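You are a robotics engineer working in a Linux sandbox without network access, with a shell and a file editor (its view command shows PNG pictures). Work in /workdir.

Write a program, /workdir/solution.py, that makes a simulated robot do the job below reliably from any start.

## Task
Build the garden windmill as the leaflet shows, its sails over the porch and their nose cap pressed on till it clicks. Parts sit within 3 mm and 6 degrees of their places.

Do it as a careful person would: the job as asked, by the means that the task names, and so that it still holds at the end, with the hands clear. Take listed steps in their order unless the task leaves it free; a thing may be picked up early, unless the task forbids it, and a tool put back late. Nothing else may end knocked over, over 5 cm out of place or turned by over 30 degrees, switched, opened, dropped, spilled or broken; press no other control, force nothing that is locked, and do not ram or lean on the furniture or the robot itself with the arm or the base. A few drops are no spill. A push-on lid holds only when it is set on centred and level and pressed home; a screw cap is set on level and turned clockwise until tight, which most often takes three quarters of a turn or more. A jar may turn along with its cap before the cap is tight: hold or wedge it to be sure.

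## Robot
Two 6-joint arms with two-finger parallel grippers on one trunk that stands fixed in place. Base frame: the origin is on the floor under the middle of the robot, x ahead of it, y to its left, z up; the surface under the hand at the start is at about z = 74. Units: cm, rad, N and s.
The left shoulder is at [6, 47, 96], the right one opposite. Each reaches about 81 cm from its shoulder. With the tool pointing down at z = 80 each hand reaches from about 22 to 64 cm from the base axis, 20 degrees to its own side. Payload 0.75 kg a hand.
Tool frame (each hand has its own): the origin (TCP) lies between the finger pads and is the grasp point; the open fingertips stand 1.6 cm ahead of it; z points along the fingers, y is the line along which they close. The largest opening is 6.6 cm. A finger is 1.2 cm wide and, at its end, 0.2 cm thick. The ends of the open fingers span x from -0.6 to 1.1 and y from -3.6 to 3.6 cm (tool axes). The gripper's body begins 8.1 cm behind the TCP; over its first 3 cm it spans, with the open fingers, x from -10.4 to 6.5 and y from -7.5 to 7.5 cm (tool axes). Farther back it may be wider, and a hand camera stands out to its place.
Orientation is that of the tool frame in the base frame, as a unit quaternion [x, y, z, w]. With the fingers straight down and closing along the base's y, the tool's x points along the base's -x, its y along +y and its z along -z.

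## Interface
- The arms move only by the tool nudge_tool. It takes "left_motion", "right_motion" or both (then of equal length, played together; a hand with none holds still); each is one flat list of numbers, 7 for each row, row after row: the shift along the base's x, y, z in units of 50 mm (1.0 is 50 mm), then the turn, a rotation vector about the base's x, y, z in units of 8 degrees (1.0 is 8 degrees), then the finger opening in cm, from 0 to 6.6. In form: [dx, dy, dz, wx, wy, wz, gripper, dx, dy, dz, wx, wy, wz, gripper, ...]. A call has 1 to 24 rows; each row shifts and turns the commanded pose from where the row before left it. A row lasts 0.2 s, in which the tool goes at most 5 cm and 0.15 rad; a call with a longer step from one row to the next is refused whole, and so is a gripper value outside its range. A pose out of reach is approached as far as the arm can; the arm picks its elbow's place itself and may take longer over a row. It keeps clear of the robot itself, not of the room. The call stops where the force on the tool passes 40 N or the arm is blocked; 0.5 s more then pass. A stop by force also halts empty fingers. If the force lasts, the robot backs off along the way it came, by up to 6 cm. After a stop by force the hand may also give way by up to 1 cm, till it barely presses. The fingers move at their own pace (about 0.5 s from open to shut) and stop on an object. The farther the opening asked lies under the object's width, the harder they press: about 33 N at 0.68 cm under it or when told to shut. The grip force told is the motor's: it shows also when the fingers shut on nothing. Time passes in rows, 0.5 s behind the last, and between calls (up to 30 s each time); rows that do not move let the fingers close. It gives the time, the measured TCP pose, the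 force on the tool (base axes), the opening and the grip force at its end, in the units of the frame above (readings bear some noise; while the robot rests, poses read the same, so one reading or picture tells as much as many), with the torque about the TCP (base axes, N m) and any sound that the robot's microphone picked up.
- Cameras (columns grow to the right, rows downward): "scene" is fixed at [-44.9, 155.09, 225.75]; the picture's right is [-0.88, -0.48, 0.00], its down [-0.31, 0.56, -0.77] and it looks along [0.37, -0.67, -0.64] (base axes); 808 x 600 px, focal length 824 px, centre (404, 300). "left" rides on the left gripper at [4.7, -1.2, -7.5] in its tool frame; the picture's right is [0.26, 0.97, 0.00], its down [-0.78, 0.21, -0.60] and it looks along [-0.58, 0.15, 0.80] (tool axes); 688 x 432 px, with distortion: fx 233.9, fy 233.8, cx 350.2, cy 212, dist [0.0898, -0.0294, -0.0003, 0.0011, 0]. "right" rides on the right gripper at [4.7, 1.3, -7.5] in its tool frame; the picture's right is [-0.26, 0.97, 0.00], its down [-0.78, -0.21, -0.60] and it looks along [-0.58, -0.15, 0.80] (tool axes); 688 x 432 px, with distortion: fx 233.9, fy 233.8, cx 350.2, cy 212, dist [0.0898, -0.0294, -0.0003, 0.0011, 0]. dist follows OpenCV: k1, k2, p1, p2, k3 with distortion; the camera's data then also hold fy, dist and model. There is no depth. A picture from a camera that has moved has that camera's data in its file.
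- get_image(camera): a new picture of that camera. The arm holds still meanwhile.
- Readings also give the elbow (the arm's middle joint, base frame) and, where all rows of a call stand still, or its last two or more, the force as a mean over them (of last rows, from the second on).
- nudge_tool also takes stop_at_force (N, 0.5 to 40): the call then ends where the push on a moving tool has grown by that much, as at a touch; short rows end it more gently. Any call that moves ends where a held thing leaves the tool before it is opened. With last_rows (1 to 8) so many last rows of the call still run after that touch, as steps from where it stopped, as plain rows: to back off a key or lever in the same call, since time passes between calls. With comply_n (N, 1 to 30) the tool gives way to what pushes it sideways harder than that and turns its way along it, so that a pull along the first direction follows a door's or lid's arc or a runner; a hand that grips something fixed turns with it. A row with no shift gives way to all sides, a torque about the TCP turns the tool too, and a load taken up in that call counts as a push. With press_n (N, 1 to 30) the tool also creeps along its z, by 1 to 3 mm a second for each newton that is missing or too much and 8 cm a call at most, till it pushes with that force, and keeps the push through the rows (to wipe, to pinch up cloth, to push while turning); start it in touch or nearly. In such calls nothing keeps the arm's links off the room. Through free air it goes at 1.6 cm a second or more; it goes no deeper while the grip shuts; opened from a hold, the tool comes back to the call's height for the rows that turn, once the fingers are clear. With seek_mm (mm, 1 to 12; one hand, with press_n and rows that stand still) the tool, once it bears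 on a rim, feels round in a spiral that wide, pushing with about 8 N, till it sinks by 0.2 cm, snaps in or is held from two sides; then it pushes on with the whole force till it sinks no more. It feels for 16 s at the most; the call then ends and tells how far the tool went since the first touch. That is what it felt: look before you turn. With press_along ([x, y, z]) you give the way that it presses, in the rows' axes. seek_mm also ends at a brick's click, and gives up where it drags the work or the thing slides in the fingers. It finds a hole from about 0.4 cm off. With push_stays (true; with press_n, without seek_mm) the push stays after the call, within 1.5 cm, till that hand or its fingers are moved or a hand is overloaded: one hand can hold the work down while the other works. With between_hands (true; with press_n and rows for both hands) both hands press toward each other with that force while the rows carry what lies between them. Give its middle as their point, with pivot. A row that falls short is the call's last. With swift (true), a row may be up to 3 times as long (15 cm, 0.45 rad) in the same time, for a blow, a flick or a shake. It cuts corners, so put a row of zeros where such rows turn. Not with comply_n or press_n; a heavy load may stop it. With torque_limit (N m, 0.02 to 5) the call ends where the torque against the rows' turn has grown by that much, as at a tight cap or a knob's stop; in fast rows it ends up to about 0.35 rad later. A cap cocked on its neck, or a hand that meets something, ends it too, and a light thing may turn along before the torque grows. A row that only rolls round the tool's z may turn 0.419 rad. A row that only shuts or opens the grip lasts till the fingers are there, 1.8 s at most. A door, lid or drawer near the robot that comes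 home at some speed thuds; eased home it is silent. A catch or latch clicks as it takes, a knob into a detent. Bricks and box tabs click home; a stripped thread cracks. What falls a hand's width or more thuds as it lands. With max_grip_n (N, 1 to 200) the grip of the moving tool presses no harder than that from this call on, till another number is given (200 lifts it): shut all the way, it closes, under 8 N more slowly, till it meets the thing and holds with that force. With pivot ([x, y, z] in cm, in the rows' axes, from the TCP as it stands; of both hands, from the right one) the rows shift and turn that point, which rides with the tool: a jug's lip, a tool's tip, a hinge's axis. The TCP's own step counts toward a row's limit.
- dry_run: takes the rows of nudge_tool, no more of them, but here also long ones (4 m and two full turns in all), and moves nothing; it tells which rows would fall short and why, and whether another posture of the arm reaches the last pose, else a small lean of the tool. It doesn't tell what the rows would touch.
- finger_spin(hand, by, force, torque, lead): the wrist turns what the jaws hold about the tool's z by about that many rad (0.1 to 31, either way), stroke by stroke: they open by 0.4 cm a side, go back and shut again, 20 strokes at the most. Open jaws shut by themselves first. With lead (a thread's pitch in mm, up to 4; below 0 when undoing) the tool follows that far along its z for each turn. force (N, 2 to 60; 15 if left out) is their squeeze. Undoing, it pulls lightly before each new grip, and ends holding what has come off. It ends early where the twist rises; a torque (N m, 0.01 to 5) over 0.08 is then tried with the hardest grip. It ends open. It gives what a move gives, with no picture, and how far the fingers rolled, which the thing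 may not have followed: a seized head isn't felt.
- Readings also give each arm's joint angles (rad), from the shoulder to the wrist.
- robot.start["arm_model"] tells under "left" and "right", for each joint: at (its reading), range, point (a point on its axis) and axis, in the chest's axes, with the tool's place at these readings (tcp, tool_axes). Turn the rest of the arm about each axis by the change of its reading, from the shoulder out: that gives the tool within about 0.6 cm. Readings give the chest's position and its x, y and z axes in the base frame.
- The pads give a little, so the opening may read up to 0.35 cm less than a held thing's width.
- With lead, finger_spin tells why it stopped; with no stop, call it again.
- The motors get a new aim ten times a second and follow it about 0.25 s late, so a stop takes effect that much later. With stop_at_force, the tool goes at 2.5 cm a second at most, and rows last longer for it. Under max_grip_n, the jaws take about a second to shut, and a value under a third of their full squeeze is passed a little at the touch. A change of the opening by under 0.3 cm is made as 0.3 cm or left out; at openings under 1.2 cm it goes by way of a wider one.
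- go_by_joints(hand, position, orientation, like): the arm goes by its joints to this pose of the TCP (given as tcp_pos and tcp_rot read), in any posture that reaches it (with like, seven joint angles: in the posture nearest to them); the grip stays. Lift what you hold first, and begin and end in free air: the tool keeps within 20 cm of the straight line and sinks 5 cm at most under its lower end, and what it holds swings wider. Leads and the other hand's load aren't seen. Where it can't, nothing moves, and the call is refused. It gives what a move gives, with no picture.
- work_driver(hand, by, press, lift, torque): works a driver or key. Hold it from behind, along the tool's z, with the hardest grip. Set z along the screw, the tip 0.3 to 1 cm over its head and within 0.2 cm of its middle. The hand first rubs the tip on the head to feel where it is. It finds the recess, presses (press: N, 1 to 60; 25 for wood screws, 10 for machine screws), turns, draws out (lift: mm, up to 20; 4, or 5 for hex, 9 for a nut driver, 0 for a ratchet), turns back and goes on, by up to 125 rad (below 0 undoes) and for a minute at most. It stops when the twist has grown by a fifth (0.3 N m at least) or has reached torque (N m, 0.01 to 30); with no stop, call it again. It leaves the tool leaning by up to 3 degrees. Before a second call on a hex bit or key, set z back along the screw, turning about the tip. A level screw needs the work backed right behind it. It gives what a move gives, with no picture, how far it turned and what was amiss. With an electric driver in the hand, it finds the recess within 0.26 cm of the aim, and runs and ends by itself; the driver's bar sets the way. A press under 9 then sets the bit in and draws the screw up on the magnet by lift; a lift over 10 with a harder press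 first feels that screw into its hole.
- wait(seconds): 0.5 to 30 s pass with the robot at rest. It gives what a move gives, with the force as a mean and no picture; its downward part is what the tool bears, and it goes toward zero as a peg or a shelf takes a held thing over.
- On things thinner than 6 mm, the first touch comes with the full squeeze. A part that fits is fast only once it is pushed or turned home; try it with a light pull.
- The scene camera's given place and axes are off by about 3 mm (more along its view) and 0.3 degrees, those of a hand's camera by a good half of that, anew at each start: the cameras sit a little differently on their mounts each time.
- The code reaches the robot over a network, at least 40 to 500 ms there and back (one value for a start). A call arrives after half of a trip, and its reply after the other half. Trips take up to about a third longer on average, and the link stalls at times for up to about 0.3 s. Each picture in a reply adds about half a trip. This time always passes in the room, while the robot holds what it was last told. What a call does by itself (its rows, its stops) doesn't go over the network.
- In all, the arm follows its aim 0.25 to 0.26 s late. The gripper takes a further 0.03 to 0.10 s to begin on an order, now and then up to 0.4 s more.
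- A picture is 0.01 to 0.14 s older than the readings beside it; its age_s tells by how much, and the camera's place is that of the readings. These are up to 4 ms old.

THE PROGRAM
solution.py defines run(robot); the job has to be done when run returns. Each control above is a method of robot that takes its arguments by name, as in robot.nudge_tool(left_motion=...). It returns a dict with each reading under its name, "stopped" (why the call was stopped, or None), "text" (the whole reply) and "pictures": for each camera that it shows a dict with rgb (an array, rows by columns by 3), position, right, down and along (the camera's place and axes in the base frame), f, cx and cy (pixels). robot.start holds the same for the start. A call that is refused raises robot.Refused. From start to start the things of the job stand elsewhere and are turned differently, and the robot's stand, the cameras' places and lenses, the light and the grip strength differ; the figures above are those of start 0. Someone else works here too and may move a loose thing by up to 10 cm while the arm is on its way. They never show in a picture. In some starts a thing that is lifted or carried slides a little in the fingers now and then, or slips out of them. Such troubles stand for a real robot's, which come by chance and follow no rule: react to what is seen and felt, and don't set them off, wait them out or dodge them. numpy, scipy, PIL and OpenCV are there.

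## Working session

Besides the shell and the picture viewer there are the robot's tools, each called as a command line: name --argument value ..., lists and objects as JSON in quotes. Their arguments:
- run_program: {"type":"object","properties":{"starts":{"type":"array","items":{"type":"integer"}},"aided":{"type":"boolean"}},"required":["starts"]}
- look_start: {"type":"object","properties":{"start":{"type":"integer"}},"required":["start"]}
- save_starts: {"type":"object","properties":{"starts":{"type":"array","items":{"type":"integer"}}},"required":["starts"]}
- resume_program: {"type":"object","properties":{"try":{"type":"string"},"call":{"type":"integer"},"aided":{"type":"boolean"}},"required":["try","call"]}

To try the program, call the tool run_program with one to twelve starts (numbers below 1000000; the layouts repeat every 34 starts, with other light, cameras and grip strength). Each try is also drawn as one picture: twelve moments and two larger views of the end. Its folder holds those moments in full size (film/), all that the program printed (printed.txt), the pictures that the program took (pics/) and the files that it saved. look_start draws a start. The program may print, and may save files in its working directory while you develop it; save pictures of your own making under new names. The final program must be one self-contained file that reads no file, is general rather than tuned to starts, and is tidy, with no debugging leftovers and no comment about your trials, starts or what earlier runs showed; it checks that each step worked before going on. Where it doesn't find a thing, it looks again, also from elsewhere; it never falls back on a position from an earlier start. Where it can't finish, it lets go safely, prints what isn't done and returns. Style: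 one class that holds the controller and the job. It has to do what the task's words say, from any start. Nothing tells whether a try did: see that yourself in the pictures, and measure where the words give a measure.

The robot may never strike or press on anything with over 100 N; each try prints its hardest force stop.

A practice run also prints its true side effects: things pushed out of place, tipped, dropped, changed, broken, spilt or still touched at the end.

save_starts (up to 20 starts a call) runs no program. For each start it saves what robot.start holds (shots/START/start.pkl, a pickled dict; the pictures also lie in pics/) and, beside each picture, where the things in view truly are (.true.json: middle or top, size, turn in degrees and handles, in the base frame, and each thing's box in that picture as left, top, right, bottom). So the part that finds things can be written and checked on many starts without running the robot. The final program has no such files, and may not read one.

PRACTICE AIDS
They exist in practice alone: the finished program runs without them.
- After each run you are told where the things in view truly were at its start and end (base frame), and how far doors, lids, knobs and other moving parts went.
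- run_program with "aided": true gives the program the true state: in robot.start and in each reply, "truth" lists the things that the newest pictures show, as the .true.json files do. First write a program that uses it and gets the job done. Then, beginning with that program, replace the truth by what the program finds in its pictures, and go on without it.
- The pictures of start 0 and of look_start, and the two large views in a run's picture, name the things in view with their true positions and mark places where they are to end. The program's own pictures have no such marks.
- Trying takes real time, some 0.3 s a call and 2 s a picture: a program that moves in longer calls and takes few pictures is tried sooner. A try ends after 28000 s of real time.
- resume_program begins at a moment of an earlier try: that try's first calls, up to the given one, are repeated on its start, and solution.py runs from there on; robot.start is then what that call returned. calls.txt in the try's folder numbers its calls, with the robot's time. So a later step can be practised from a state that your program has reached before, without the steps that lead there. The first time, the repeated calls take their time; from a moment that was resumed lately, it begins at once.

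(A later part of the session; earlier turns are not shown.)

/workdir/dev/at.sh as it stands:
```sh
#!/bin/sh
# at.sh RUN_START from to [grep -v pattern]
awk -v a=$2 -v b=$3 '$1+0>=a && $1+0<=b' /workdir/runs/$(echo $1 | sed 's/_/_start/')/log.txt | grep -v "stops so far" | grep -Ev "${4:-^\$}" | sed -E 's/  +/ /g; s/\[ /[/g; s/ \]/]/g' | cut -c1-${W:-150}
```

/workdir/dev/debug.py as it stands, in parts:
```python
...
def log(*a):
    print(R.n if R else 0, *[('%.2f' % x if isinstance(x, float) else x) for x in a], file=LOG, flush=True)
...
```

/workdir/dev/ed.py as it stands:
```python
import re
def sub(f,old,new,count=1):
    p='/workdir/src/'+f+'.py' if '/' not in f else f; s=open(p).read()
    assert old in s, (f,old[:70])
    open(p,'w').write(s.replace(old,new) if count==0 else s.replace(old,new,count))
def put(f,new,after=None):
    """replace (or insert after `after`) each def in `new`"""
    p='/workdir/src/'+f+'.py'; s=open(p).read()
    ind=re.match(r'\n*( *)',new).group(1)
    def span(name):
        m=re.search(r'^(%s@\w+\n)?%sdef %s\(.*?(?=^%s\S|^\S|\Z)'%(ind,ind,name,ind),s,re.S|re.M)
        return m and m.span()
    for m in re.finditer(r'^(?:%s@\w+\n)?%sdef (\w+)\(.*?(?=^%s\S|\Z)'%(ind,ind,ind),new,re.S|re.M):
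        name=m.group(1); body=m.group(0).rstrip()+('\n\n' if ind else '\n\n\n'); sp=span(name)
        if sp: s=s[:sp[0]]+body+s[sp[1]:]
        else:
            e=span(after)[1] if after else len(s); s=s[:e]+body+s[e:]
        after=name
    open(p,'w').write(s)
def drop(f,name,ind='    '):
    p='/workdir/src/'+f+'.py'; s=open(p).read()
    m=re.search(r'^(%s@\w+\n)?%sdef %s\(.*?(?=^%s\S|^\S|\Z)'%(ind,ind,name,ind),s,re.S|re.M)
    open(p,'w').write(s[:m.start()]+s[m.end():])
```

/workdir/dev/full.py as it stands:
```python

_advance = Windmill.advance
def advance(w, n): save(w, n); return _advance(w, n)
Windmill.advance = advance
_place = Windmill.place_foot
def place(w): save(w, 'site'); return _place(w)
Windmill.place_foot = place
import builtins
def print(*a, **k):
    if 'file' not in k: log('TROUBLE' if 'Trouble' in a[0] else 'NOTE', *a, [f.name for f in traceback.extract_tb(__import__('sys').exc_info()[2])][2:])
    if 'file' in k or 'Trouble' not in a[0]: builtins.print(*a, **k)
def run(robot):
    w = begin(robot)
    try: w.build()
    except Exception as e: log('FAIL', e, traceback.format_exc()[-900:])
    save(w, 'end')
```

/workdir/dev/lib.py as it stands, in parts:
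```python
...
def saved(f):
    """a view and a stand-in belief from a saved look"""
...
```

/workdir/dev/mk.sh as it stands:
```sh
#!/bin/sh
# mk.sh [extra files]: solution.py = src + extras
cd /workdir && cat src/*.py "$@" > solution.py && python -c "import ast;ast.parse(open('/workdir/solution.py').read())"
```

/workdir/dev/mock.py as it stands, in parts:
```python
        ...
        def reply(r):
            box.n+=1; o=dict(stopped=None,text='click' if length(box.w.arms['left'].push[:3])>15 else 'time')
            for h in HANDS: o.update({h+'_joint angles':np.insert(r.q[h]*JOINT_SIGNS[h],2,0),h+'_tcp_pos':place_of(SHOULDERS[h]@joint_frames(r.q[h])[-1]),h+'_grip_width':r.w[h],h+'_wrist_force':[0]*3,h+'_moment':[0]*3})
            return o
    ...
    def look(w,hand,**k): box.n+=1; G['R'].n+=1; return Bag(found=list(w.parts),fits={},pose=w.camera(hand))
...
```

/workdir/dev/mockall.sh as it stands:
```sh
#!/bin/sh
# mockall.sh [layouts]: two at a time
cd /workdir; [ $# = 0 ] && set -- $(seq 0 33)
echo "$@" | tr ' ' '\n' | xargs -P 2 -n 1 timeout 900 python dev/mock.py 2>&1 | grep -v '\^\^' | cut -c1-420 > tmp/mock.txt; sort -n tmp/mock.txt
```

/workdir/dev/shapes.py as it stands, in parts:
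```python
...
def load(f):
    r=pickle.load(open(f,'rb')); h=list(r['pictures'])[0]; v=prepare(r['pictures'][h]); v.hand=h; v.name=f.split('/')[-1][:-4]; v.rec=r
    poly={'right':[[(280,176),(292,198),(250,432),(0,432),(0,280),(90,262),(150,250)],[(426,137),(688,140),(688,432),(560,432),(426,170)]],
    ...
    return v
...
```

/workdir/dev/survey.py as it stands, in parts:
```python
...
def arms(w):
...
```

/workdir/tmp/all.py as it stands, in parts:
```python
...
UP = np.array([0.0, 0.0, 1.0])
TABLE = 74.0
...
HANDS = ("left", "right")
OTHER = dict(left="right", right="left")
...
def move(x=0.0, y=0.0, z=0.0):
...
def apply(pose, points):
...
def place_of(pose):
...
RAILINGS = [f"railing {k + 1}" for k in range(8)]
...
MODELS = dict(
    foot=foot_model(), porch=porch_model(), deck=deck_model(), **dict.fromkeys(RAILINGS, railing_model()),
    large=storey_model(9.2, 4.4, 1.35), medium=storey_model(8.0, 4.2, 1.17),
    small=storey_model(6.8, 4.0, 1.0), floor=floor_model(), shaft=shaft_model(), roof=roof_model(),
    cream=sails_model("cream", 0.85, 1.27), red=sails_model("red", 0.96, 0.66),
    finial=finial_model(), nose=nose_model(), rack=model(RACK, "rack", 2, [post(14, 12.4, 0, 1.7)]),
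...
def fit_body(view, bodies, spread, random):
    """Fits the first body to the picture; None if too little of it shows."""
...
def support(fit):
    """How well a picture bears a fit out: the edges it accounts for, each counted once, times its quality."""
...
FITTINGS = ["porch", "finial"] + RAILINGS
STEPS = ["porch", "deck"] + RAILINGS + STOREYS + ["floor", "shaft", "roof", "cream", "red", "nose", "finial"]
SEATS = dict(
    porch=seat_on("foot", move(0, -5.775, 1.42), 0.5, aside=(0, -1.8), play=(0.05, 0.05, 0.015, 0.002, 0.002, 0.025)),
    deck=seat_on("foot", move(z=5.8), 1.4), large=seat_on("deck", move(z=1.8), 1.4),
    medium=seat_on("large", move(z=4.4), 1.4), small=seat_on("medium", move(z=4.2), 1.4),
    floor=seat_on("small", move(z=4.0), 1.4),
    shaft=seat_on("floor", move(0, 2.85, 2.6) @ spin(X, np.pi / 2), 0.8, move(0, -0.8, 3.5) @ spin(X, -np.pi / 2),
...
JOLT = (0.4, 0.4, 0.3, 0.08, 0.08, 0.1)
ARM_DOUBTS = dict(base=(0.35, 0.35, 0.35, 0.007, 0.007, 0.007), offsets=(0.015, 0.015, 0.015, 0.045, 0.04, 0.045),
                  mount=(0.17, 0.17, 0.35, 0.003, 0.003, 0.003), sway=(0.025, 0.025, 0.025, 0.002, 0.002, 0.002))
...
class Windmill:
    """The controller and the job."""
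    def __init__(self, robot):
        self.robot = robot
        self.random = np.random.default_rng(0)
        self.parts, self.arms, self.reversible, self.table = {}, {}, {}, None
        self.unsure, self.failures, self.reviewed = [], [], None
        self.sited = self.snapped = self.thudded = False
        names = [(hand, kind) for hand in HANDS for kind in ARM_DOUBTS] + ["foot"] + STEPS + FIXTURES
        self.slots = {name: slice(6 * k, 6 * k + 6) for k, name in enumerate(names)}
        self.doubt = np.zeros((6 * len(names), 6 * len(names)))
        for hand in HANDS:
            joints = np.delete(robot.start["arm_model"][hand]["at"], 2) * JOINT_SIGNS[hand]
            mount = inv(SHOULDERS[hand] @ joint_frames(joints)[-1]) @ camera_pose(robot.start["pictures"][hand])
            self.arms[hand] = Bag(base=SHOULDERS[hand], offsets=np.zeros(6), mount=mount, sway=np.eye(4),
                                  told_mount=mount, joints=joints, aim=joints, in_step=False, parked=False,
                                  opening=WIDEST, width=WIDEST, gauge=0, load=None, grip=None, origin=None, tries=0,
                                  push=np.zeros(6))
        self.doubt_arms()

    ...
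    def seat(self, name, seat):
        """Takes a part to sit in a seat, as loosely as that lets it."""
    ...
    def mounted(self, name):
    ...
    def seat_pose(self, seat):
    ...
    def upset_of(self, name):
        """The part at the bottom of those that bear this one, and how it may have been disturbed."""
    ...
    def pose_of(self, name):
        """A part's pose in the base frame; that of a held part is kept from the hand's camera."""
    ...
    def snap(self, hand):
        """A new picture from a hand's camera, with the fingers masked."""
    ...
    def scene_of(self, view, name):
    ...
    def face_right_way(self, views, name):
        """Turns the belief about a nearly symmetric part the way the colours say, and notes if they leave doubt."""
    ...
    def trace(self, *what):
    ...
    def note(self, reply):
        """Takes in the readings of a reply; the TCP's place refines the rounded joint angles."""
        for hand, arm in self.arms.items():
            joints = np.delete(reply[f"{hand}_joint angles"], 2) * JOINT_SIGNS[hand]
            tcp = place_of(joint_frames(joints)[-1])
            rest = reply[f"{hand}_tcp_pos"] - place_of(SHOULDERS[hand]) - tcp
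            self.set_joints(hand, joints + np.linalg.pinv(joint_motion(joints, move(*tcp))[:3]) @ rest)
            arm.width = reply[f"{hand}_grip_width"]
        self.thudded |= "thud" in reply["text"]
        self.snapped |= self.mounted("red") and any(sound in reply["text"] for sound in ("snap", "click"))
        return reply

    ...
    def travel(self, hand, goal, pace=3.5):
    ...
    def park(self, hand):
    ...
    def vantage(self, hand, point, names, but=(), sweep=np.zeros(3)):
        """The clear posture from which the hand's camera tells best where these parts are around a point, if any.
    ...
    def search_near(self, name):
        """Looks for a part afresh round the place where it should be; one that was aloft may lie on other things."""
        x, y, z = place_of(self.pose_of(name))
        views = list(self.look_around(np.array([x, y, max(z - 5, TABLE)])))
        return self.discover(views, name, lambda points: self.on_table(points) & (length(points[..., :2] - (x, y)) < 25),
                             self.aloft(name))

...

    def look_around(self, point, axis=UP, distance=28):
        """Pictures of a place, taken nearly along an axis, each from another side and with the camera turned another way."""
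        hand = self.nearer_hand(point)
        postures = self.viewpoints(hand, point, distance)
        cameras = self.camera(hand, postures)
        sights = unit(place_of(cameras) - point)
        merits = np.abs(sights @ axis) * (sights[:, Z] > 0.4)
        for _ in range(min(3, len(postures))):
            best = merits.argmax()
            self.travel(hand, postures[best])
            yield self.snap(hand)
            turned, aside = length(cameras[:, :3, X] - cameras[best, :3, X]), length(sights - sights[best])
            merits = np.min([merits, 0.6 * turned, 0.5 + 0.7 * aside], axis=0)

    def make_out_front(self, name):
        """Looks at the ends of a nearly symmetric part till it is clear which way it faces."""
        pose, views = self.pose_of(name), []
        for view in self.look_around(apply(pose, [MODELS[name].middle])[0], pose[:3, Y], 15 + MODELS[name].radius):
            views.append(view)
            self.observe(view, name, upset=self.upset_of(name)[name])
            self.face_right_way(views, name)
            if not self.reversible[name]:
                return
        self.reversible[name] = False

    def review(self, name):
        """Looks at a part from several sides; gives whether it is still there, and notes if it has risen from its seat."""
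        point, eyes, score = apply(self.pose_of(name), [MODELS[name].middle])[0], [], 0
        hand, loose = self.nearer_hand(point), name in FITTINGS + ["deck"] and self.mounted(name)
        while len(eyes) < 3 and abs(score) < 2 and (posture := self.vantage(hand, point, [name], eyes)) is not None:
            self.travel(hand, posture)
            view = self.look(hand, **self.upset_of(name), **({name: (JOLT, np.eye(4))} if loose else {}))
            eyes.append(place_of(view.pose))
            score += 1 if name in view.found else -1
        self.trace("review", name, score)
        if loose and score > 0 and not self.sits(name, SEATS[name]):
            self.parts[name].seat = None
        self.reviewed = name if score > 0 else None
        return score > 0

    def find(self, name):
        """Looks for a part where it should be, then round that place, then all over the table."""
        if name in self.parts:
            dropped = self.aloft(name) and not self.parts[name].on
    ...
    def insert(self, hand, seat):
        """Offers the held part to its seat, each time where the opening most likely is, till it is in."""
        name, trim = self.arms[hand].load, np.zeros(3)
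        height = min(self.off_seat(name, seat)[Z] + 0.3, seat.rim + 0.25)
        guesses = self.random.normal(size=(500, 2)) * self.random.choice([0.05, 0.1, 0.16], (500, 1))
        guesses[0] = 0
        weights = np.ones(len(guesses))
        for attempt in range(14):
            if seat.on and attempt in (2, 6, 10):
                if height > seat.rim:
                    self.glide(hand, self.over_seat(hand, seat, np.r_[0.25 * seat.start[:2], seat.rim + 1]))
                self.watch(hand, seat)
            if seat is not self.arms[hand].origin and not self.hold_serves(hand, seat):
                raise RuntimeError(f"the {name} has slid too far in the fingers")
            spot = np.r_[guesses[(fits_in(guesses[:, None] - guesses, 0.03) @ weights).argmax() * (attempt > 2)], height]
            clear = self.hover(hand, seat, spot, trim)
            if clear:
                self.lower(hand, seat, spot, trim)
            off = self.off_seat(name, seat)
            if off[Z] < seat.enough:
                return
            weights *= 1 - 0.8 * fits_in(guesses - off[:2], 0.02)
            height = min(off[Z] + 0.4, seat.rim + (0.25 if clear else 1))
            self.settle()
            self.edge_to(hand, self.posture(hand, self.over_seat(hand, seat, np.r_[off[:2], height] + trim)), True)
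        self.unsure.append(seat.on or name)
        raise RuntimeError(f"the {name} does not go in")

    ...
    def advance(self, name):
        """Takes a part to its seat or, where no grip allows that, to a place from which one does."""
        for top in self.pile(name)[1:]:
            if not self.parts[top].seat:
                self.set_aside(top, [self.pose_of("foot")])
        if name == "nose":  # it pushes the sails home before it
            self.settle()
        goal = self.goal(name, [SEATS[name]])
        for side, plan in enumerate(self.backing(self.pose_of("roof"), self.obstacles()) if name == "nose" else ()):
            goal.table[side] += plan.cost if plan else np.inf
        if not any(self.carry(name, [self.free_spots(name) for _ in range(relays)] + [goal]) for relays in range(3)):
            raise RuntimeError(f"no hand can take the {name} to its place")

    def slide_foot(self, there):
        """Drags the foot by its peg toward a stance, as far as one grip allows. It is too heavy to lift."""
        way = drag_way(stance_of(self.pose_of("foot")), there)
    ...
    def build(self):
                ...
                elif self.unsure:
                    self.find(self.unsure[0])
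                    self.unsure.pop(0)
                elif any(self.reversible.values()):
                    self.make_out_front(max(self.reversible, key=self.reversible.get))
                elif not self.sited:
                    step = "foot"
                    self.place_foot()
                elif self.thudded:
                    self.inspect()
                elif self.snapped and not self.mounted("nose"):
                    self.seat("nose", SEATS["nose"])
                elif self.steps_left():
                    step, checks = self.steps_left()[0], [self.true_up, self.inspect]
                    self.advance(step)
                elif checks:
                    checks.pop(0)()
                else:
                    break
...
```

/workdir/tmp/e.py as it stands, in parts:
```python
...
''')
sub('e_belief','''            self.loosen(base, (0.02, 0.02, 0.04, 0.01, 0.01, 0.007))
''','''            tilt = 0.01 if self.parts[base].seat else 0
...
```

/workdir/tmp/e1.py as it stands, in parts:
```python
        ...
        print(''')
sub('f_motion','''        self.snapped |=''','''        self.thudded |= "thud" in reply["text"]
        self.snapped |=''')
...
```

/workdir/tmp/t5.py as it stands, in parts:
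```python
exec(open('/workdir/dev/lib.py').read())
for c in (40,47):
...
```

View /workdir/tmp/a.png

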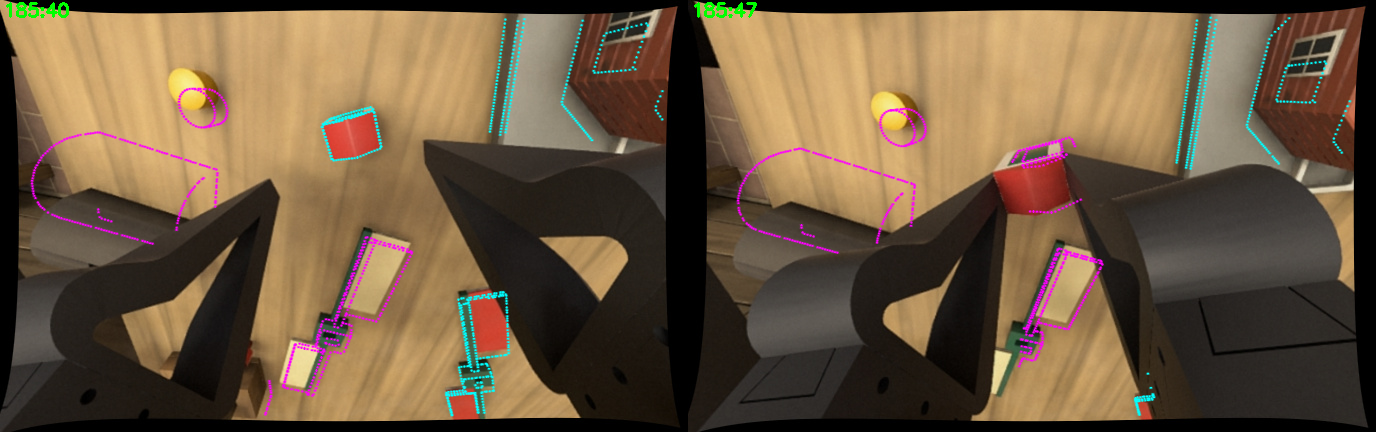

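```bash
cd /workdir; cat > dev/rise.py <<'EOF'
exec(open('/workdir/dev/lib.py').read())
run,name=sys.argv[1],sys.argv[2].replace('-',' ')
for c in sys.argv[3:]:
    w,v=saved('%s_%s'%(run,c)); b=w.scene_of(v,name)
    f0=fit_body(v,b,np.diag(np.square([.03,.03,.02,.02,.003,.01])),w.random)
    fs=[f for f in (fit_body(v,b,np.diag(np.square(JOLT)),w.random) for _ in range(4)) if f]
    gs=[f for f in (fit_body(v,b,np.diag(np.square([.08,.03,.3,.08,.1,.01])),w.random) for _ in range(4)) if f]
    if f0 and fs and gs:
        f=max(fs,key=support); g=max(gs,key=support); print(c,v.hand[0],'q %.2f s %.1f | %.2f %.1f'%(f0.quality,support(f0),f.quality,support(f)),f.step,'| %.2f %.1f'%(g.quality,support(g)),g.step)
EOF
python dev/rise.py 053_192 railing-1 377 420 456 499 511 550 572 642 650 658 661 664 667 672 715 724 736 755 800 813 903 1057 1116 1145 1172 1182 1283 1297 1300; W=200 dev/at.sh 053_192 499 673 look | awk 'NR<25 || NR>85'; python dev/zoom.py 4 3 55 053_192:railing-1 377r 377 800r 800 1116r 1116 1182r 1182 1297r 1297 1300r 1300
```

```text
377 l q 0.53 s 24.8 | 0.54 25.3 [ 0.01  0.   -0.01  0.   -0.    0.  ] | 0.54 25.2 [ 0.01  0.   -0.02  0.   -0.    0.  ]
420 l q 0.52 s 21.9 | 0.53 25.5 [-0.05  0.07  0.02  0.02  0.01 -0.  ] | 0.54 25.4 [ 0.01  0.02 -0.1   0.02  0.   -0.  ]
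456 r q 0.51 s 10.0 | 0.54 11.2 [ 0.08  0.05 -0.11 -0.   -0.02 -0.02] | 0.52 10.2 [ 0.03 -0.   -0.05 -0.01 -0.01 -0.  ]
499 r q 0.81 s 20.1 | 0.82 20.0 [ 0.1   0.01  0.1   0.   -0.01  0.  ] | 0.79 20.2 [ 0.01  0.01  0.02  0.01  0.01 -0.  ]
511 l q 0.52 s 28.9 | 0.53 29.9 [-0.04 -0.15 -0.02 -0.04  0.   -0.  ] | 0.52 28.7 [ 0.01 -0.01  0.01 -0.01 -0.    0.01]
550 l q 0.42 s 6.5 | 0.43 6.9 [-0.05 -0.09 -0.03  0.01 -0.   -0.01] | 0.43 6.7 [-0.02 -0.   -0.    0.02 -0.    0.  ]
572 l q 0.47 s 9.5 | 0.48 10.1 [-0.07 -0.08 -0.02  0.02  0.    0.01] | 0.48 10.1 [-0.02 -0.    0.01  0.03 -0.    0.01]
642 l q 0.47 s 8.7 | 0.39 10.2 [ 0.06  0.12 -0.34  0.   -0.01  0.03] | 0.40 9.3 [ 0.   -0.   -0.39  0.03 -0.02  0.  ]
650 l q 0.55 s 21.8 | 0.47 21.5 [ 0.06  0.15 -0.35  0.04 -0.01  0.02] | 0.46 21.1 [-0.   -0.   -0.41  0.02 -0.01  0.  ]
658 l q 0.47 s 9.3 | 0.37 8.4 [ 0.01  0.04 -0.42  0.02 -0.01  0.01] | 0.45 8.7 [-0.   -0.   -0.01  0.01  0.    0.  ]
661 l q 0.38 s 4.6 | 0.39 5.1 [-0.02 -0.01 -0.01 -0.01  0.01  0.  ] | 0.40 4.6 [-0.    0.    0.01 -0.01  0.01 -0.  ]
664 l q 0.28 s 1.7 | 0.23 2.6 [-0.35  0.32 -0.25 -0.02  0.01 -0.05] | 0.33 1.9 [-0.01  0.   -0.02 -0.02  0.   -0.  ]
667 l q 0.21 s 0.6 | 0.29 3.8 [ 0.03  0.1  -0.35  0.01 -0.01  0.02] | 0.13 0.7 [-0.01 -0.    0.    0.01 -0.01  0.  ]
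672 l q 0.26 s 0.4 | 0.37 3.5 [ 0.58  0.34 -0.2  -0.01  0.02 -0.05] | 0.32 0.8 [-0.01  0.    0.08  0.01  0.02 -0.  ]
715 l q 0.27 s 3.0 | 0.30 3.7 [-0.08  0.08 -0.05 -0.04  0.04  0.01] | 0.27 2.9 [-0.05  0.   -0.08 -0.05  0.03  0.  ]
724 l q 0.45 s 26.7 | 0.45 27.1 [ 0.   -0.06 -0.03 -0.01  0.    0.  ] | 0.45 26.8 [ 0.   -0.    0.01 -0.01  0.    0.  ]
736 l q 0.54 s 36.2 | 0.54 36.8 [ 0.   -0.07 -0.   -0.03 -0.    0.  ] | 0.53 35.7 [ 0.01 -0.01  0.02 -0.02 -0.    0.  ]
755 r q 0.39 s 14.7 | 0.75 27.8 [-0.13  0.31  0.12  0.1  -0.03 -0.01] | 0.45 18.3 [-0.04 -0.05 -0.17 -0.02 -0.03 -0.  ]
800 r q 0.51 s 17.0 | 0.83 23.5 [-0.2   0.57 -0.12  0.17  0.06  0.  ] | 0.57 18.3 [-0.   -0.01 -0.35 -0.02  0.01 -0.  ]
813 r q 0.45 s 12.4 | 0.76 20.4 [-0.17  0.52 -0.21  0.15  0.05 -0.  ] | 0.51 16.2 [ 0.   -0.03 -0.47 -0.03  0.01  0.  ]
903 l q 0.33 s 0.7 | 0.66 1.5 [-0.05  0.   -0.   -0.   -0.02  0.01] | 0.58 1.2 [-0.01  0.   -0.02 -0.02 -0.04  0.  ]
1057 l q 0.24 s 1.4 | 0.53 6.2 [-0.19 -0.23 -0.02 -0.02  0.03  0.06] | 0.42 4.1 [-0.07 -0.01 -0.27  0.08  0.06  0.  ]
1116 l q 0.29 s 2.0 | 0.48 5.2 [-0.13 -0.11 -0.03 -0.01  0.04  0.04] | 0.44 4.5 [-0.05 -0.   -0.25  0.06  0.08  0.  ]
1145 l q 0.65 s 5.0 | 0.68 6.1 [-0.05 -0.03 -0.08  0.    0.06 -0.  ] | 0.68 5.8 [-0.   -0.   -0.04  0.01  0.06  0.  ]
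1172 l q 0.57 s 3.0 | 0.66 3.6 [ 0.14  0.01  0.03 -0.    0.02 -0.01] | 0.65 3.7 [ 0.01  0.    0.06 -0.01  0.05 -0.  ]
1182 l q 0.57 s 4.0 | 0.67 4.5 [ 0.14 -0.    0.03  0.    0.02 -0.  ] | 0.61 4.3 [-0.01 -0.   -0.05  0.01  0.    0.  ]
1283 r q 0.22 s 3.5 | 0.44 15.0 [-0.21 -0.16  0.4  -0.03  0.09 -0.05] | 0.41 13.0 [ 0.01  0.    0.12 -0.04  0.14 -0.  ]
1297 l q 0.28 s 0.9 | 0.58 3.5 [-0.34 -0.02  0.07  0.03  0.07 -0.01] | 0.41 2.1 [-0.05  0.   -0.   -0.01 -0.03  0.  ]
1300 r q 0.19 s 3.9 | 0.52 28.5 [-0.48  0.    0.36  0.    0.15  0.01] | 0.43 19.5 [-0.33  0.03  0.16 -0.08  0.13 -0.01]
499 left railing 7 True [-0.01 -0.03 -0.02 0. 0. 0.]
499 ===== railing 3 cpu 94
499 plan railing 3 to deck skew 0.00 left 1.43 0.50 -0.64
506 at grip [-0.11 0.1 -0.02 -0. -0. 0.]
509 held 0.38 [0.11 0.01 -0.02 0. -0.01 -0.]
519 hover [0. 0. 1.02] [0.1 -0.02 0.7 0. -0. 0.] [-0.03 0.01 0.03]
523 hover [0. 0. 1.02] [0.02 -0.01 0.98 0. 0. 0.] [-0.03 0.03 0.03]
524 lower [-0.17 -0.15 0.78 -0.01 0. 0.] [0. 0. 0.]
527 lower [0.1 0.09 0.61 0. 0. -0.] [0.01 0.02 -0.01]
530 lower [-0.05 0.01 0.61 -0. -0. -0.] [-0.01 0. 0.]
532 upset railing 3 1 [-0.03 -0.06 0.06 -0.01 -0.01 0.] 30.65
533 lower [-0.07 -0.03 0.66 -0.01 0. 0.] [-0.05 -0. 0.01]
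539 hover [0. 0. 1.02] [0.05 0.09 0.79 -0. 0. 0.] [-0.07 0.02 0.1]
543 hover [0. 0. 1.02] [0. -0.04 0.95 -0. -0. -0.] [-0.06 0.05 0.1]
546 lower [-0.05 0.17 0.72 0. 0. -0.] [0. 0. -0.01]
547 lower [-0.1 0.04 0.68 -0. -0. -0.] [0. 0. -0.01]
549 upset railing 3 0.30 [-0.02 -0.03 0.09 -0. -0.01 0.] 28.53
550 lower [-0.04 0.04 0.63 0. 0. -0.01] [-0. 0.02 0.]
559 upset railing 3 1 [-0.34 -0. 0.13 -0. 0.04 0.01] 16.44
560 hover [0. 0. 1.02] [-0.16 0.02 0.92 0. 0.02 -0.] [-0.06 0.06 0.05]
564 hover [0. 0. 1.02] [0.03 0.08 1.03 0.01 -0.01 -0.] [-0.04 0.03 0.02]
568 hover [0. 0. 1.02] [0.07 0.01 1.14 -0. -0.01 0.] [-0.05 0.04 -0.01]
571 upset railing 3 1 [-0.3 0.02 0. -0. 0.08 0.] 16.24
572 hover [0. 0. 1.02] [-0.28 0. 1.02 0. 0.08 0.] [-0.04 0.07 -0.01]
```

View /workdir/tmp/a.png

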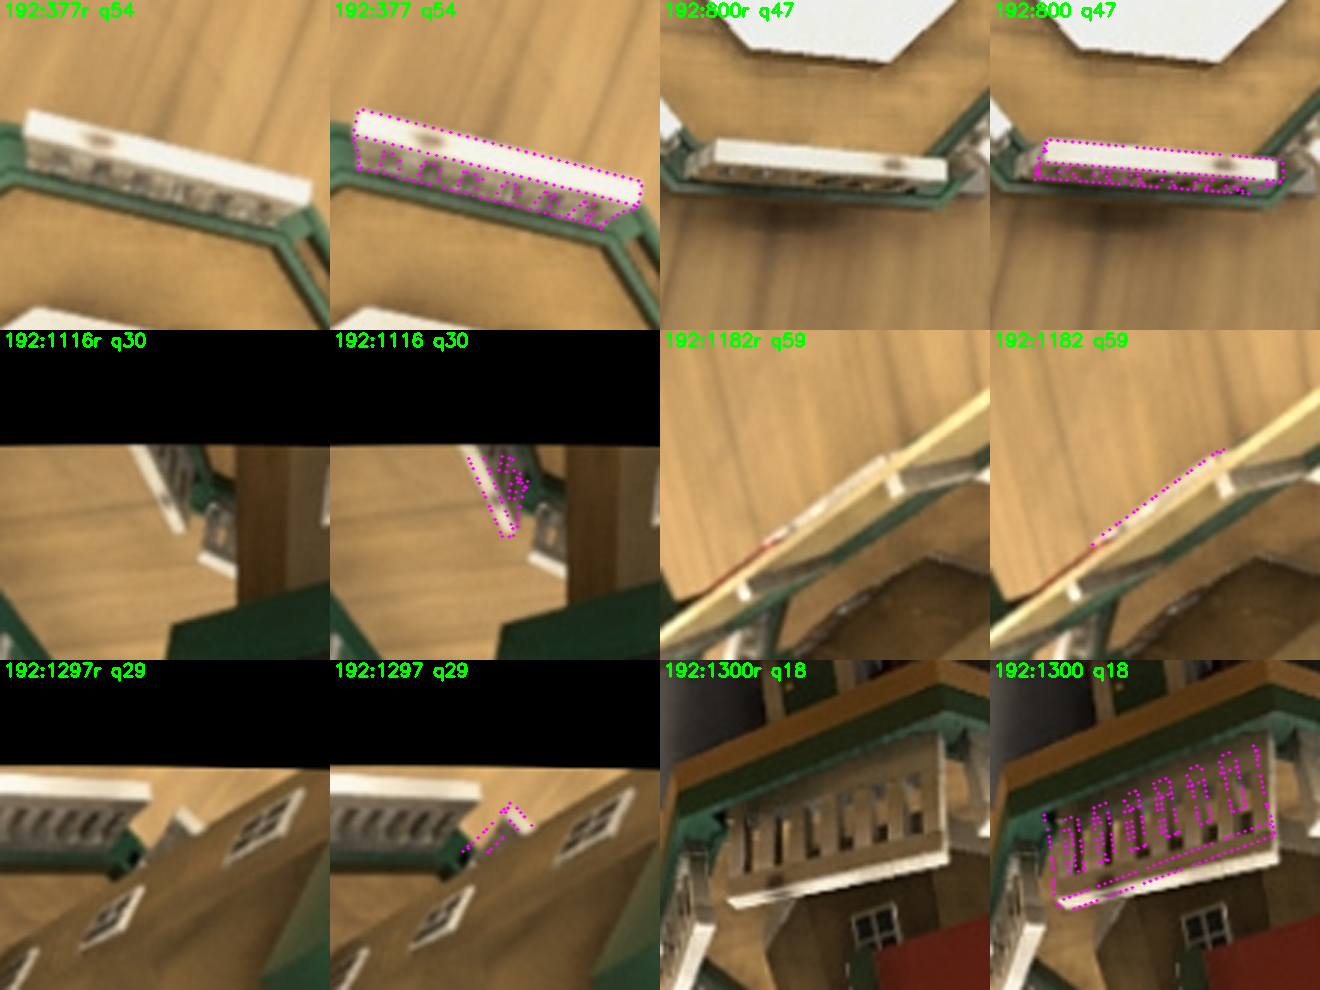

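```bash
cd /workdir; W=170 dev/at.sh 053_192 735 768; python dev/show.py 053_192 2 1 - 743r 743 749r 749 748r 750r
```

```text
735 look right foo:40 rac:33 cre:86 rai5:11 dec:48 rai4:50 rai1:53 rai2:40 rai3:57 rai8:43
736 look left foo:41 rac:46 rai4:31 roo:59 fin:28 cre:72 dec:53 rai1:54
736 hover [0. 0. 1.02] [0.02 -0.03 0.98 0. 0. 0.] [-0.02 0.07 0.]
737 lower [-0.18 0.07 0.84 -0. 0. 0.] [0. 0. -0.]
739 look right foo:42 rac:30 cre:86 dec:48 rai4:50 rai1:49 rai2:45 rai3:57 rai8:42
740 look left foo:39 rac:45 rai4:31 roo:48 fin:38 cre:59 dec:53 rai1:51
740 lower [-0.06 0.11 0.6 -0.01 0. -0.] [0. -0.01 -0.04]
742 look right foo:36 rac:30 cre:85 dec:40 rai4:50 rai1:39 rai2:28 rai3:56 rai8:47
743 look left foo:32 rac:45 rai4:32 roo:48 fin:46 cre:31 dec:52 rai1:51
743 lower [-0.03 0.08 0.58 -0.05 0.01 -0.01] [-0.02 -0.03 -0.18]
748 look right foo:41 rac:30 cre:86 rai5:10 dec:48 rai4:50 rai1:49 rai2:49 rai3:54 rai8:50
749 look left foo:35 rac:45 rai4:31 roo:34 fin:28 cre:72 dec:53 rai1:8
749 hover [0. 0. 0.98] [0.02 0.02 1.02 0. -0. 0.] [-0.02 0.06 0.]
750 lower [0.07 0.05 0.68 -0. 0. 0.] [0. 0. 0.]
752 look right foo:40 rac:22 cre:85 dec:48 rai4:47 rai1:50 rai2:43 rai3:56 rai8:48
753 look left foo:44 rac:44 rai4:34 roo:30 fin:40 cre:64 dec:53 rai1:8
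753 lower [-0.03 0.03 0.55 -0.01 0. 0.] [-0.09 0.01 -0.01]
755 look right foo:41 rac:22 cre:86 dec:50 rai4:48 rai1:45 rai2:42 rai3:56 rai8:46 rai6:37
756 look left foo:35 rai4:30 rac:44 roo:31 fin:46 cre:70 dec:52 rai1:8
756 lower [-0.03 0.02 0.35 0. 0. 0.01] [-0.18 -0.01 -0.02]
758 look right foo:43 rac:26 cre:86 dec:49 rai4:45 rai1:44 rai2:42 rai3:51 rai8:43 rai6:37
759 look left foo:36 rai4:26 rac:43 roo:41 fin:47 dec:54 rai1:7
759 lower [-0.02 0.02 0.18 -0. -0. 0.] [-0.24 -0.01 -0.02]
761 look right foo:41 rac:24 cre:85 dec:49 rai4:48 rai1:41 rai2:43 rai3:54 rai8:49 rai6:42
762 look left foo:29 rai4:28 rac:40 roo:41 fin:38 dec:54 rai1:8
762 lower [-0.03 0.07 -0.01 0. 0. -0.01] [-0.26 0. -0.02]
767 look left dec:54 foo:35 rai1:7 roo:21 rai8:51 rai3:53 red:53 rac:49 rai2:63 rai4:42
768 look right dec:51 foo:44 rac:28 cre:86 rai1:44 rai2:40 rai4:58 rai3:57 rai5:23 rai8:49 rai6:32
768 left railing 4 True [-0.03 0.08 -0.01 0.02 0. 0.]
768 ===== railing 5 cpu 128
768 plan railing 5 to deck skew 0.00 left 0.21 0.50 0.17[ WARN:0@0.030] global loadsave.cpp:275 findDecoder imread_('/workdir/runs/053_start192/v0750.jpg'): can't open/read file: check file path/integrity
Traceback (most recent call last):
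  File "/workdir/dev/show.py", line 9, in <module>
    im=cv2.resize(cv2.imread(f+'.jpg')[box[1]:box[3],box[0]:box[2]],None,fx=sc,fy=sc,interpolation=cv2.INTER_CUBIC if sc>1 else cv2.INTER_AREA)
                  ~~~~~~~~~~~~~~~~~~~~^^^^^^^^^^^^^^^^^^^^^^^^^^^^^
TypeError: 'NoneType' object is not subscriptable
```

View /workdir/tmp/a.png

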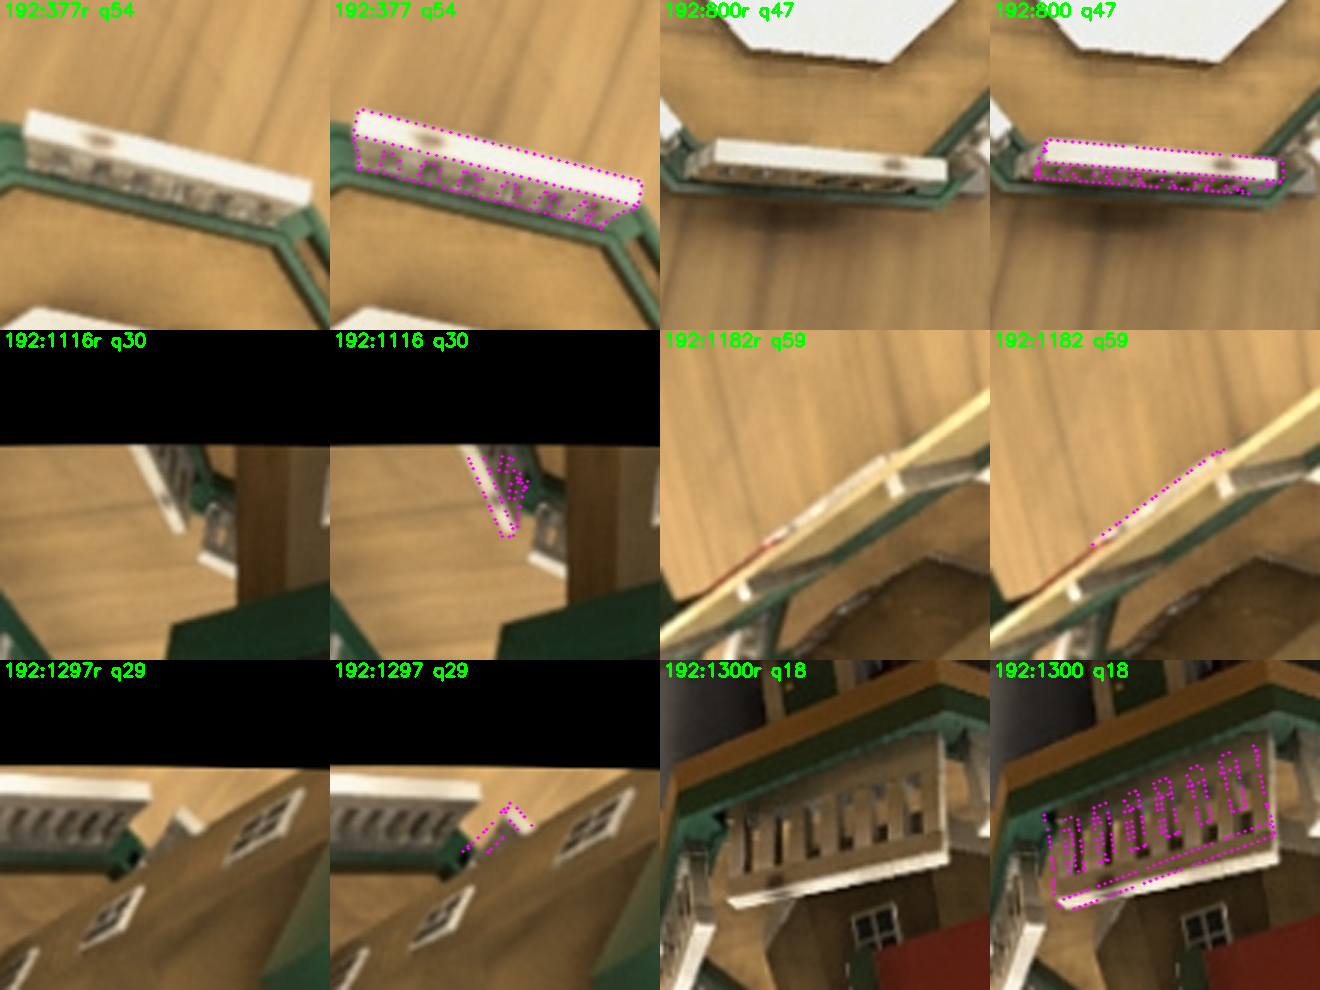

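```bash
cd /workdir; cat > tmp/t6.py <<'EOF'
import glob,pickle,re,numpy as np,collections
rows=[]
for d in sorted(glob.glob('/workdir/runs/05[23]_start*')):
    L=open(d+'/log.txt').read().split('\n')
    for i,l in enumerate(L):
        if ' unseen ' in l:
            cs=[int(x.split()[0]) for x in L[i-2:i] if ' look ' in x]
            try: V=[{n:(len(uv),q) for n,uv,q in pickle.load(open(d+'/v%04d.pkl'%c,'rb'))['pts']} for c in cs]
            except Exception as e: continue
            names={n for v in V for n in v}-{'rack','block','shaft'}
            out=[]
            for n in sorted(names):
                s=sorted([v[n] for v in V if n in v],reverse=True); rows.append((n.split()[0],*s[0]))
                if s[0][1]<.36 or (n[:4]=='rail' and s[0][0]<60): out.append('%s %s'%(n[:3]+n[8:],[(a,round(100*b)) for a,b in s]))
            print(d[-12:],l[:40],'; '.join(out)[:260])
for k in sorted({r[0] for r in rows}):
    a=np.array([r[1:] for r in rows if r[0]==k]); print(k,len(a),np.percentile(a[:,0],[5,25,50]),np.percentile(a[:,1],[1,5,25,50]).round(2))
EOF
python tmp/t6.py
```

```text
052_start169 1010 unseen [] fin [(19, 35)]
052_start170 1109 unseen [] 
052_start171 1135 unseen [] 
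052_start172 1105 unseen [] foo [(245, 24), (182, 39)]
052_start173 1258 unseen ['finial'] foo [(259, 24), (221, 35)]
052_start174 1134 unseen [] foo [(262, 22), (192, 25)]
052_start175 1163 unseen ['railing 2'] rai2 [(97, 13), (90, 14)]
052_start176 1176 unseen [] fin [(39, 34)]; foo [(204, 34), (23, 26)]; roo [(126, 30), (86, 48)]
052_start177 1000 unseen ['finial'] fin [(26, 24)]; rai6 [(69, 29), (56, 59)]; rai7 [(51, 51)]
052_start178 1136 unseen [] med [(143, 36), (61, 58)]
052_start179 1124 unseen ['nose', 'finial'] foo [(304, 28), (233, 40)]; rai2 [(49, 43)]; rai3 [(69, 29), (66, 42)]
053_start181 1116 unseen ['finial'] foo [(261, 26), (24, 35)]
053_start182 1166 unseen [] foo [(212, 31), (204, 21)]
053_start183 1079 unseen [] foo [(257, 18), (213, 23)]; rai7 [(94, 34), (87, 50)]
053_start184 1146 unseen [] fin [(40, 35)]; foo [(223, 25), (32, 43)]; roo [(121, 34), (100, 42)]
053_start186 1200 unseen [] fin [(44, 34)]; foo [(209, 29), (27, 25)]
053_start187 990 unseen [] 
053_start188 1150 unseen ['small'] foo [(243, 28), (233, 45)]; rai4 [(103, 26), (48, 44)]; rai5 [(51, 57)]; sma [(63, 17)]
053_start189 1110 unseen [] foo [(210, 17), (204, 29)]; sma [(86, 33), (82, 58)]
053_start190 922 unseen [] foo [(251, 19), (191, 40)]; por [(18, 31)]
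053_start191 1176 unseen [] fin [(15, 32)]; foo [(254, 35), (73, 38)]
053_start192 1300 unseen [] foo [(229, 36), (32, 31)]; rai1 [(252, 19), (24, 29)]
cream 22 [187.9 218.5 287. ] [0.43 0.46 0.52 0.56]
deck 22 [198.2  207.75 214.5 ] [0.41 0.45 0.49 0.5 ]
finial 19 [14.3 25.  38. ] [0.25 0.32 0.35 0.42]
floor 22 [51.85 91.   96.5 ] [0.44 0.45 0.52 0.55]
foot 22 [204.15 213.25 240.5 ] [0.18 0.18 0.25 0.3 ]
large 22 [ 94.1  101.25 107.  ] [0.44 0.51 0.55 0.6 ]
medium 22 [ 93.05 101.75 111.5 ] [0.36 0.38 0.43 0.48]
nose 21 [30. 44. 52.] [0.6  0.68 0.72 0.76]
porch 22 [18.   22.25 25.  ] [0.32 0.37 0.48 0.51]
railing 176 [ 68.5 103.  131. ] [0.24 0.37 0.44 0.49]
red 22 [195.   234.75 241.  ] [0.46 0.48 0.54 0.57]
roof 22 [44.75 66.25 82.5 ] [0.31 0.35 0.4  0.43]
small 22 [63.1 77.  86. ] [0.2  0.33 0.44 0.5 ]
```

```bash
cd /workdir; python - <<'EOF'
import sys; sys.path.insert(0,'dev')
from ed import *
sub('h_job',"views = list(self.look_around(np.array([x, y, max(z - 5, TABLE)])))","views = [self.snap(hand) for hand in self.go_around(np.array([x, y, max(z - 5, TABLE)]))]")
sub('h_job','''    def look_around(self, point, axis=UP, distance=28):
        """Pictures of a place, taken nearly along an axis, each from another side and with the camera turned another way."""''','''    def go_around(self, point, axis=UP, distance=28):
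        """Yields a hand whose camera looks at a place nearly along an axis, each time from another side and turned anew."""''')
sub('h_job',"            yield self.snap(hand)\n","            yield hand\n")
put('h_job','''    def make_out_front(self, name):
        """Looks at the ends of a nearly symmetric part till it is clear which way it faces."""
        pose, views = self.pose_of(name), []
        for hand in self.go_around(apply(pose, [MODELS[name].middle])[0], pose[:3, Y], 15 + MODELS[name].radius):
            view = self.look(hand, **self.upset_of(name))
            if name in view.found:
                views.append(view)
                self.face_right_way(views, name)
                if not self.reversible[name]:
                    return
        self.reversible[name] = False
        if not views:
            self.unsure.append(name)

    def inspect(self, names=STEPS):
        """Looks these parts of the mill over from both sides, and marks each for a closer look that isn't seen well."""
        names, fits, self.shaken = [name for name in names if self.mounted(name) and name != "shaft"], [], []
        for hand in HANDS:
            self.park(OTHER[hand])
            posture = self.vantage(hand, place_of(self.seat_pose(SEATS["deck"])), set(names) & set(FITTINGS))
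            if posture is not None:
                self.travel(hand, posture)
                fits += [(name, fit) for name, fit in self.look(hand).fits.items() if fit]
        seen = {name for name, fit in fits if fit.found}
        seen -= {name for name, fit in fits if name in RAILINGS and len(fit.weights) > 50 and fit.quality < 0.33}
        self.trace("unseen", [name for name in names if name not in seen])
        self.unsure += [name for name in names if name not in seen]

''')
sub('h_job','''                elif self.thudded:
                    self.inspect()
''','''                elif self.shaken:
                    self.inspect(self.shaken)
''')
sub('h_job','''            raise RuntimeError(f"no hand can take the {name} to its place")
''','''            raise RuntimeError(f"no hand can take the {name} to its place")
        if name in RAILINGS and all(map(self.mounted, RAILINGS)):  # one may have jumped when the deck rocked
            self.shaken = self.shaken or RAILINGS
''')
sub('f_motion','''        self.thudded |= "thud" in reply["text"]
''','''        if "thud" in reply["text"]:
            self.shaken = STEPS
''')
sub('e_belief','''        self.unsure, self.failures, self.reviewed = [], [], None
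        self.sited = self.snapped = self.thudded = False
''','''        self.unsure, self.shaken, self.failures, self.reviewed = [], [], [], None
        self.sited = self.snapped = False
''')
sub('h_job','''        self.unsure.append(seat.on or name)
        raise RuntimeError(f"the {name} does not go in")''','''        self.mistrust_arms()
        self.unsure.append(seat.on or name)
        raise RuntimeError(f"the {name} does not go in")''')
put('e_belief','''    def mistrust_arms(self):
        """Allows that what has been learnt about the arms is wrong, so that the next pictures can set it right."""
        for hand in HANDS:
            for kind, share in dict(base=0.6, offsets=0.15, mount=1).items():
                slot = self.slots[hand, kind]
                self.doubt[slot, slot] += np.diag(np.square(ARM_DOUBTS[kind])) * share ** 2

''',after='doubt_arms')
EOF
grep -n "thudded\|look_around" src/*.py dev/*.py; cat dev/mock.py
```

```text
"""mock.py LAYOUT... : runs solution.py's run() on a kinematic stand-in, no vision, no physics"""
import os; os.environ.setdefault('OPENBLAS_NUM_THREADS','1')
import sys,pickle,glob,time
L=pickle.load(open('/workdir/tmp/layouts.pkl','rb'))
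def go(s):
    d='/workdir/runs/mock_start%d'%s; os.makedirs(d,exist_ok=True); os.chdir(d)
    for f in glob.glob('*'): os.remove(f)
    G={}; exec(compile(open('/workdir/solution.py').read(),'/workdir/solution.py','exec'),G); globals().update({k:v for k,v in G.items() if k not in('L','go','print')})
    W=G['Windmill']; start=pickle.load(open(f'/workdir/shots/{s}/start.pkl','rb')); box=Bag(grip=None,n=0,seat=None)
    class Robot:
        class Refused(Exception): pass
        def __init__(r):
            r.start=start; r.q={h:np.delete(start['arm_model'][h]['at'],2)*JOINT_SIGNS[h] for h in HANDS}; r.aim=dict(r.q); r.w=dict.fromkeys(HANDS,6.6)
        def to(r,h,aim):
            r.aim[h]=aim
            for _ in range(4): q=r.q[h]; r.q[h]=np.clip(q,aim-(box.w.aims(h,q,1)-q),aim-(box.w.aims(h,q,-1)-q))
        def reply(r):
            box.n+=1; o=dict(stopped=None,text='click' if length(box.w.arms['left'].push[:3])>15 else 'time')
            for h in HANDS: o.update({h+'_joint angles':np.insert(r.q[h]*JOINT_SIGNS[h],2,0),h+'_tcp_pos':place_of(SHOULDERS[h]@joint_frames(r.q[h])[-1]),h+'_grip_width':r.w[h],h+'_wrist_force':[0]*3,h+'_moment':[0]*3})
            return o
        def nudge_tool(r,**k):
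            for h in HANDS:
                rows=np.reshape(k.get(h+'_motion',[]),(-1,7)); assert len(rows)<=24
                for row in rows:
                    assert length(row[:3])<=1 and length(row[3:6])*8*DEG<=.15 and 0<=row[6]<=6.6,row
                    p=joint_frames(r.aim[h])[-1]; p[:3,3]+=row[:3]*5; p[:3,:3]=Rotation.from_rotvec(row[3:6]*8*DEG).as_matrix()@p[:3,:3]
                    r.to(h,solve_joints(p)); r.w[h]=row[6] or (r.w[h] if box.w.arms[h].load else box.grip.width-.1)
            return r.reply()
        def go_by_joints(r,hand,like,**k):
            q0=r.q[hand]; r.to(hand,np.delete(like,2)*JOINT_SIGNS[hand]); w=box.w
            if box.seat:
                z0,z1=[(inv(w.entry(box.seat))@w.tool(hand,q)@w.hold(hand)@box.seat.lead)[Z,3] for q in (q0,r.q[hand])]
                if z1<0: r.q[hand]=q0+(r.q[hand]-q0)*max(z0,0)/(max(z0,0)-z1)
            return r.reply()
        def wait(r,**k): return r.reply()
    def take_stock(w):
        box.w=w; P,w.table=L[s]
        for n,(p,on) in P.items(): w.enter(n,p,[.05]*3+[.005]*3); w.parts[n].on=on
        if 'nose' not in P: w.enter('nose',upright(30,-30,TABLE,0),[.05]*6)
        for n in RAILINGS+['shaft']: w.parts[n].seat=HOLDERS[n]
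        for h in HANDS: w.arms[h].view=develop(start['pictures'][h]); w.arms[h].view.hand=h
    def look(w,hand,**k): box.n+=1; G['R'].n+=1; return Bag(found=list(w.parts),fits={},pose=w.camera(hand))
    reach=W.reach_for
    def reach_for(w,name,hand,grip,*a): box.grip=grip; return reach(w,name,hand,grip,*a)
    low=W.lower
    def lower(w,hand,seat,*a):
        box.seat=seat
        try: return low(w,hand,seat,*a)
        finally: box.seat=None
    W.lower=lower
    W.take_stock,W.look,W.reach_for=take_stock,look,reach_for
    import io,contextlib
    t=time.time()
    with contextlib.redirect_stdout(io.StringIO()): G['run'](Robot())
    pass; text=open('log.txt').read()
    print(s,'calls',box.n,'%.0fs'%(time.time()-t),'carries',text.count(' plan '),'slides',text.count(' slide '),'missing',[n for n in STEPS if not box.w.mounted(n)][-4:],[l[:170] for l in text.split('\n') if 'FAIL' in l or 'TROUBLE' in l or 'Error' in l][:2],text.count('TROUBLE'),flush=True)
for s in sys.argv[1:]: go(int(s))
```

```bash
cd /workdir; cat > dev/bend.py <<'EOF'

_place0 = Windmill.place_foot
def place0(w):
    _place0(w)
    if int(abs(R.start['left_tcp_pos'][0]) * 100 + abs(R.start['right_tcp_pos'][1]) * 100) % 4 == 0:
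        a = w.arms['right']; a.mount = a.mount @ move(x=-0.5); a.base = a.base @ move(y=0.5); log('TROUBLE Trouble with the test: BENT.')
Windmill.place_foot = place0
EOF
dev/mk.sh dev/debug.py dev/full.py; dev/mockall.sh 23 24 2>&1 | tail; grep -c unseen runs/mock_start23/log.txt; dev/mk.sh dev/debug.py dev/bend.py dev/full.py; mkdir -p tmp/src054; cp src/* tmp/src054/
```

```text
23 calls 1034 106s carries 22 slides 4 missing [] [] 0
24 calls 1072 62s carries 25 slides 3 missing [] [] 0
2
```

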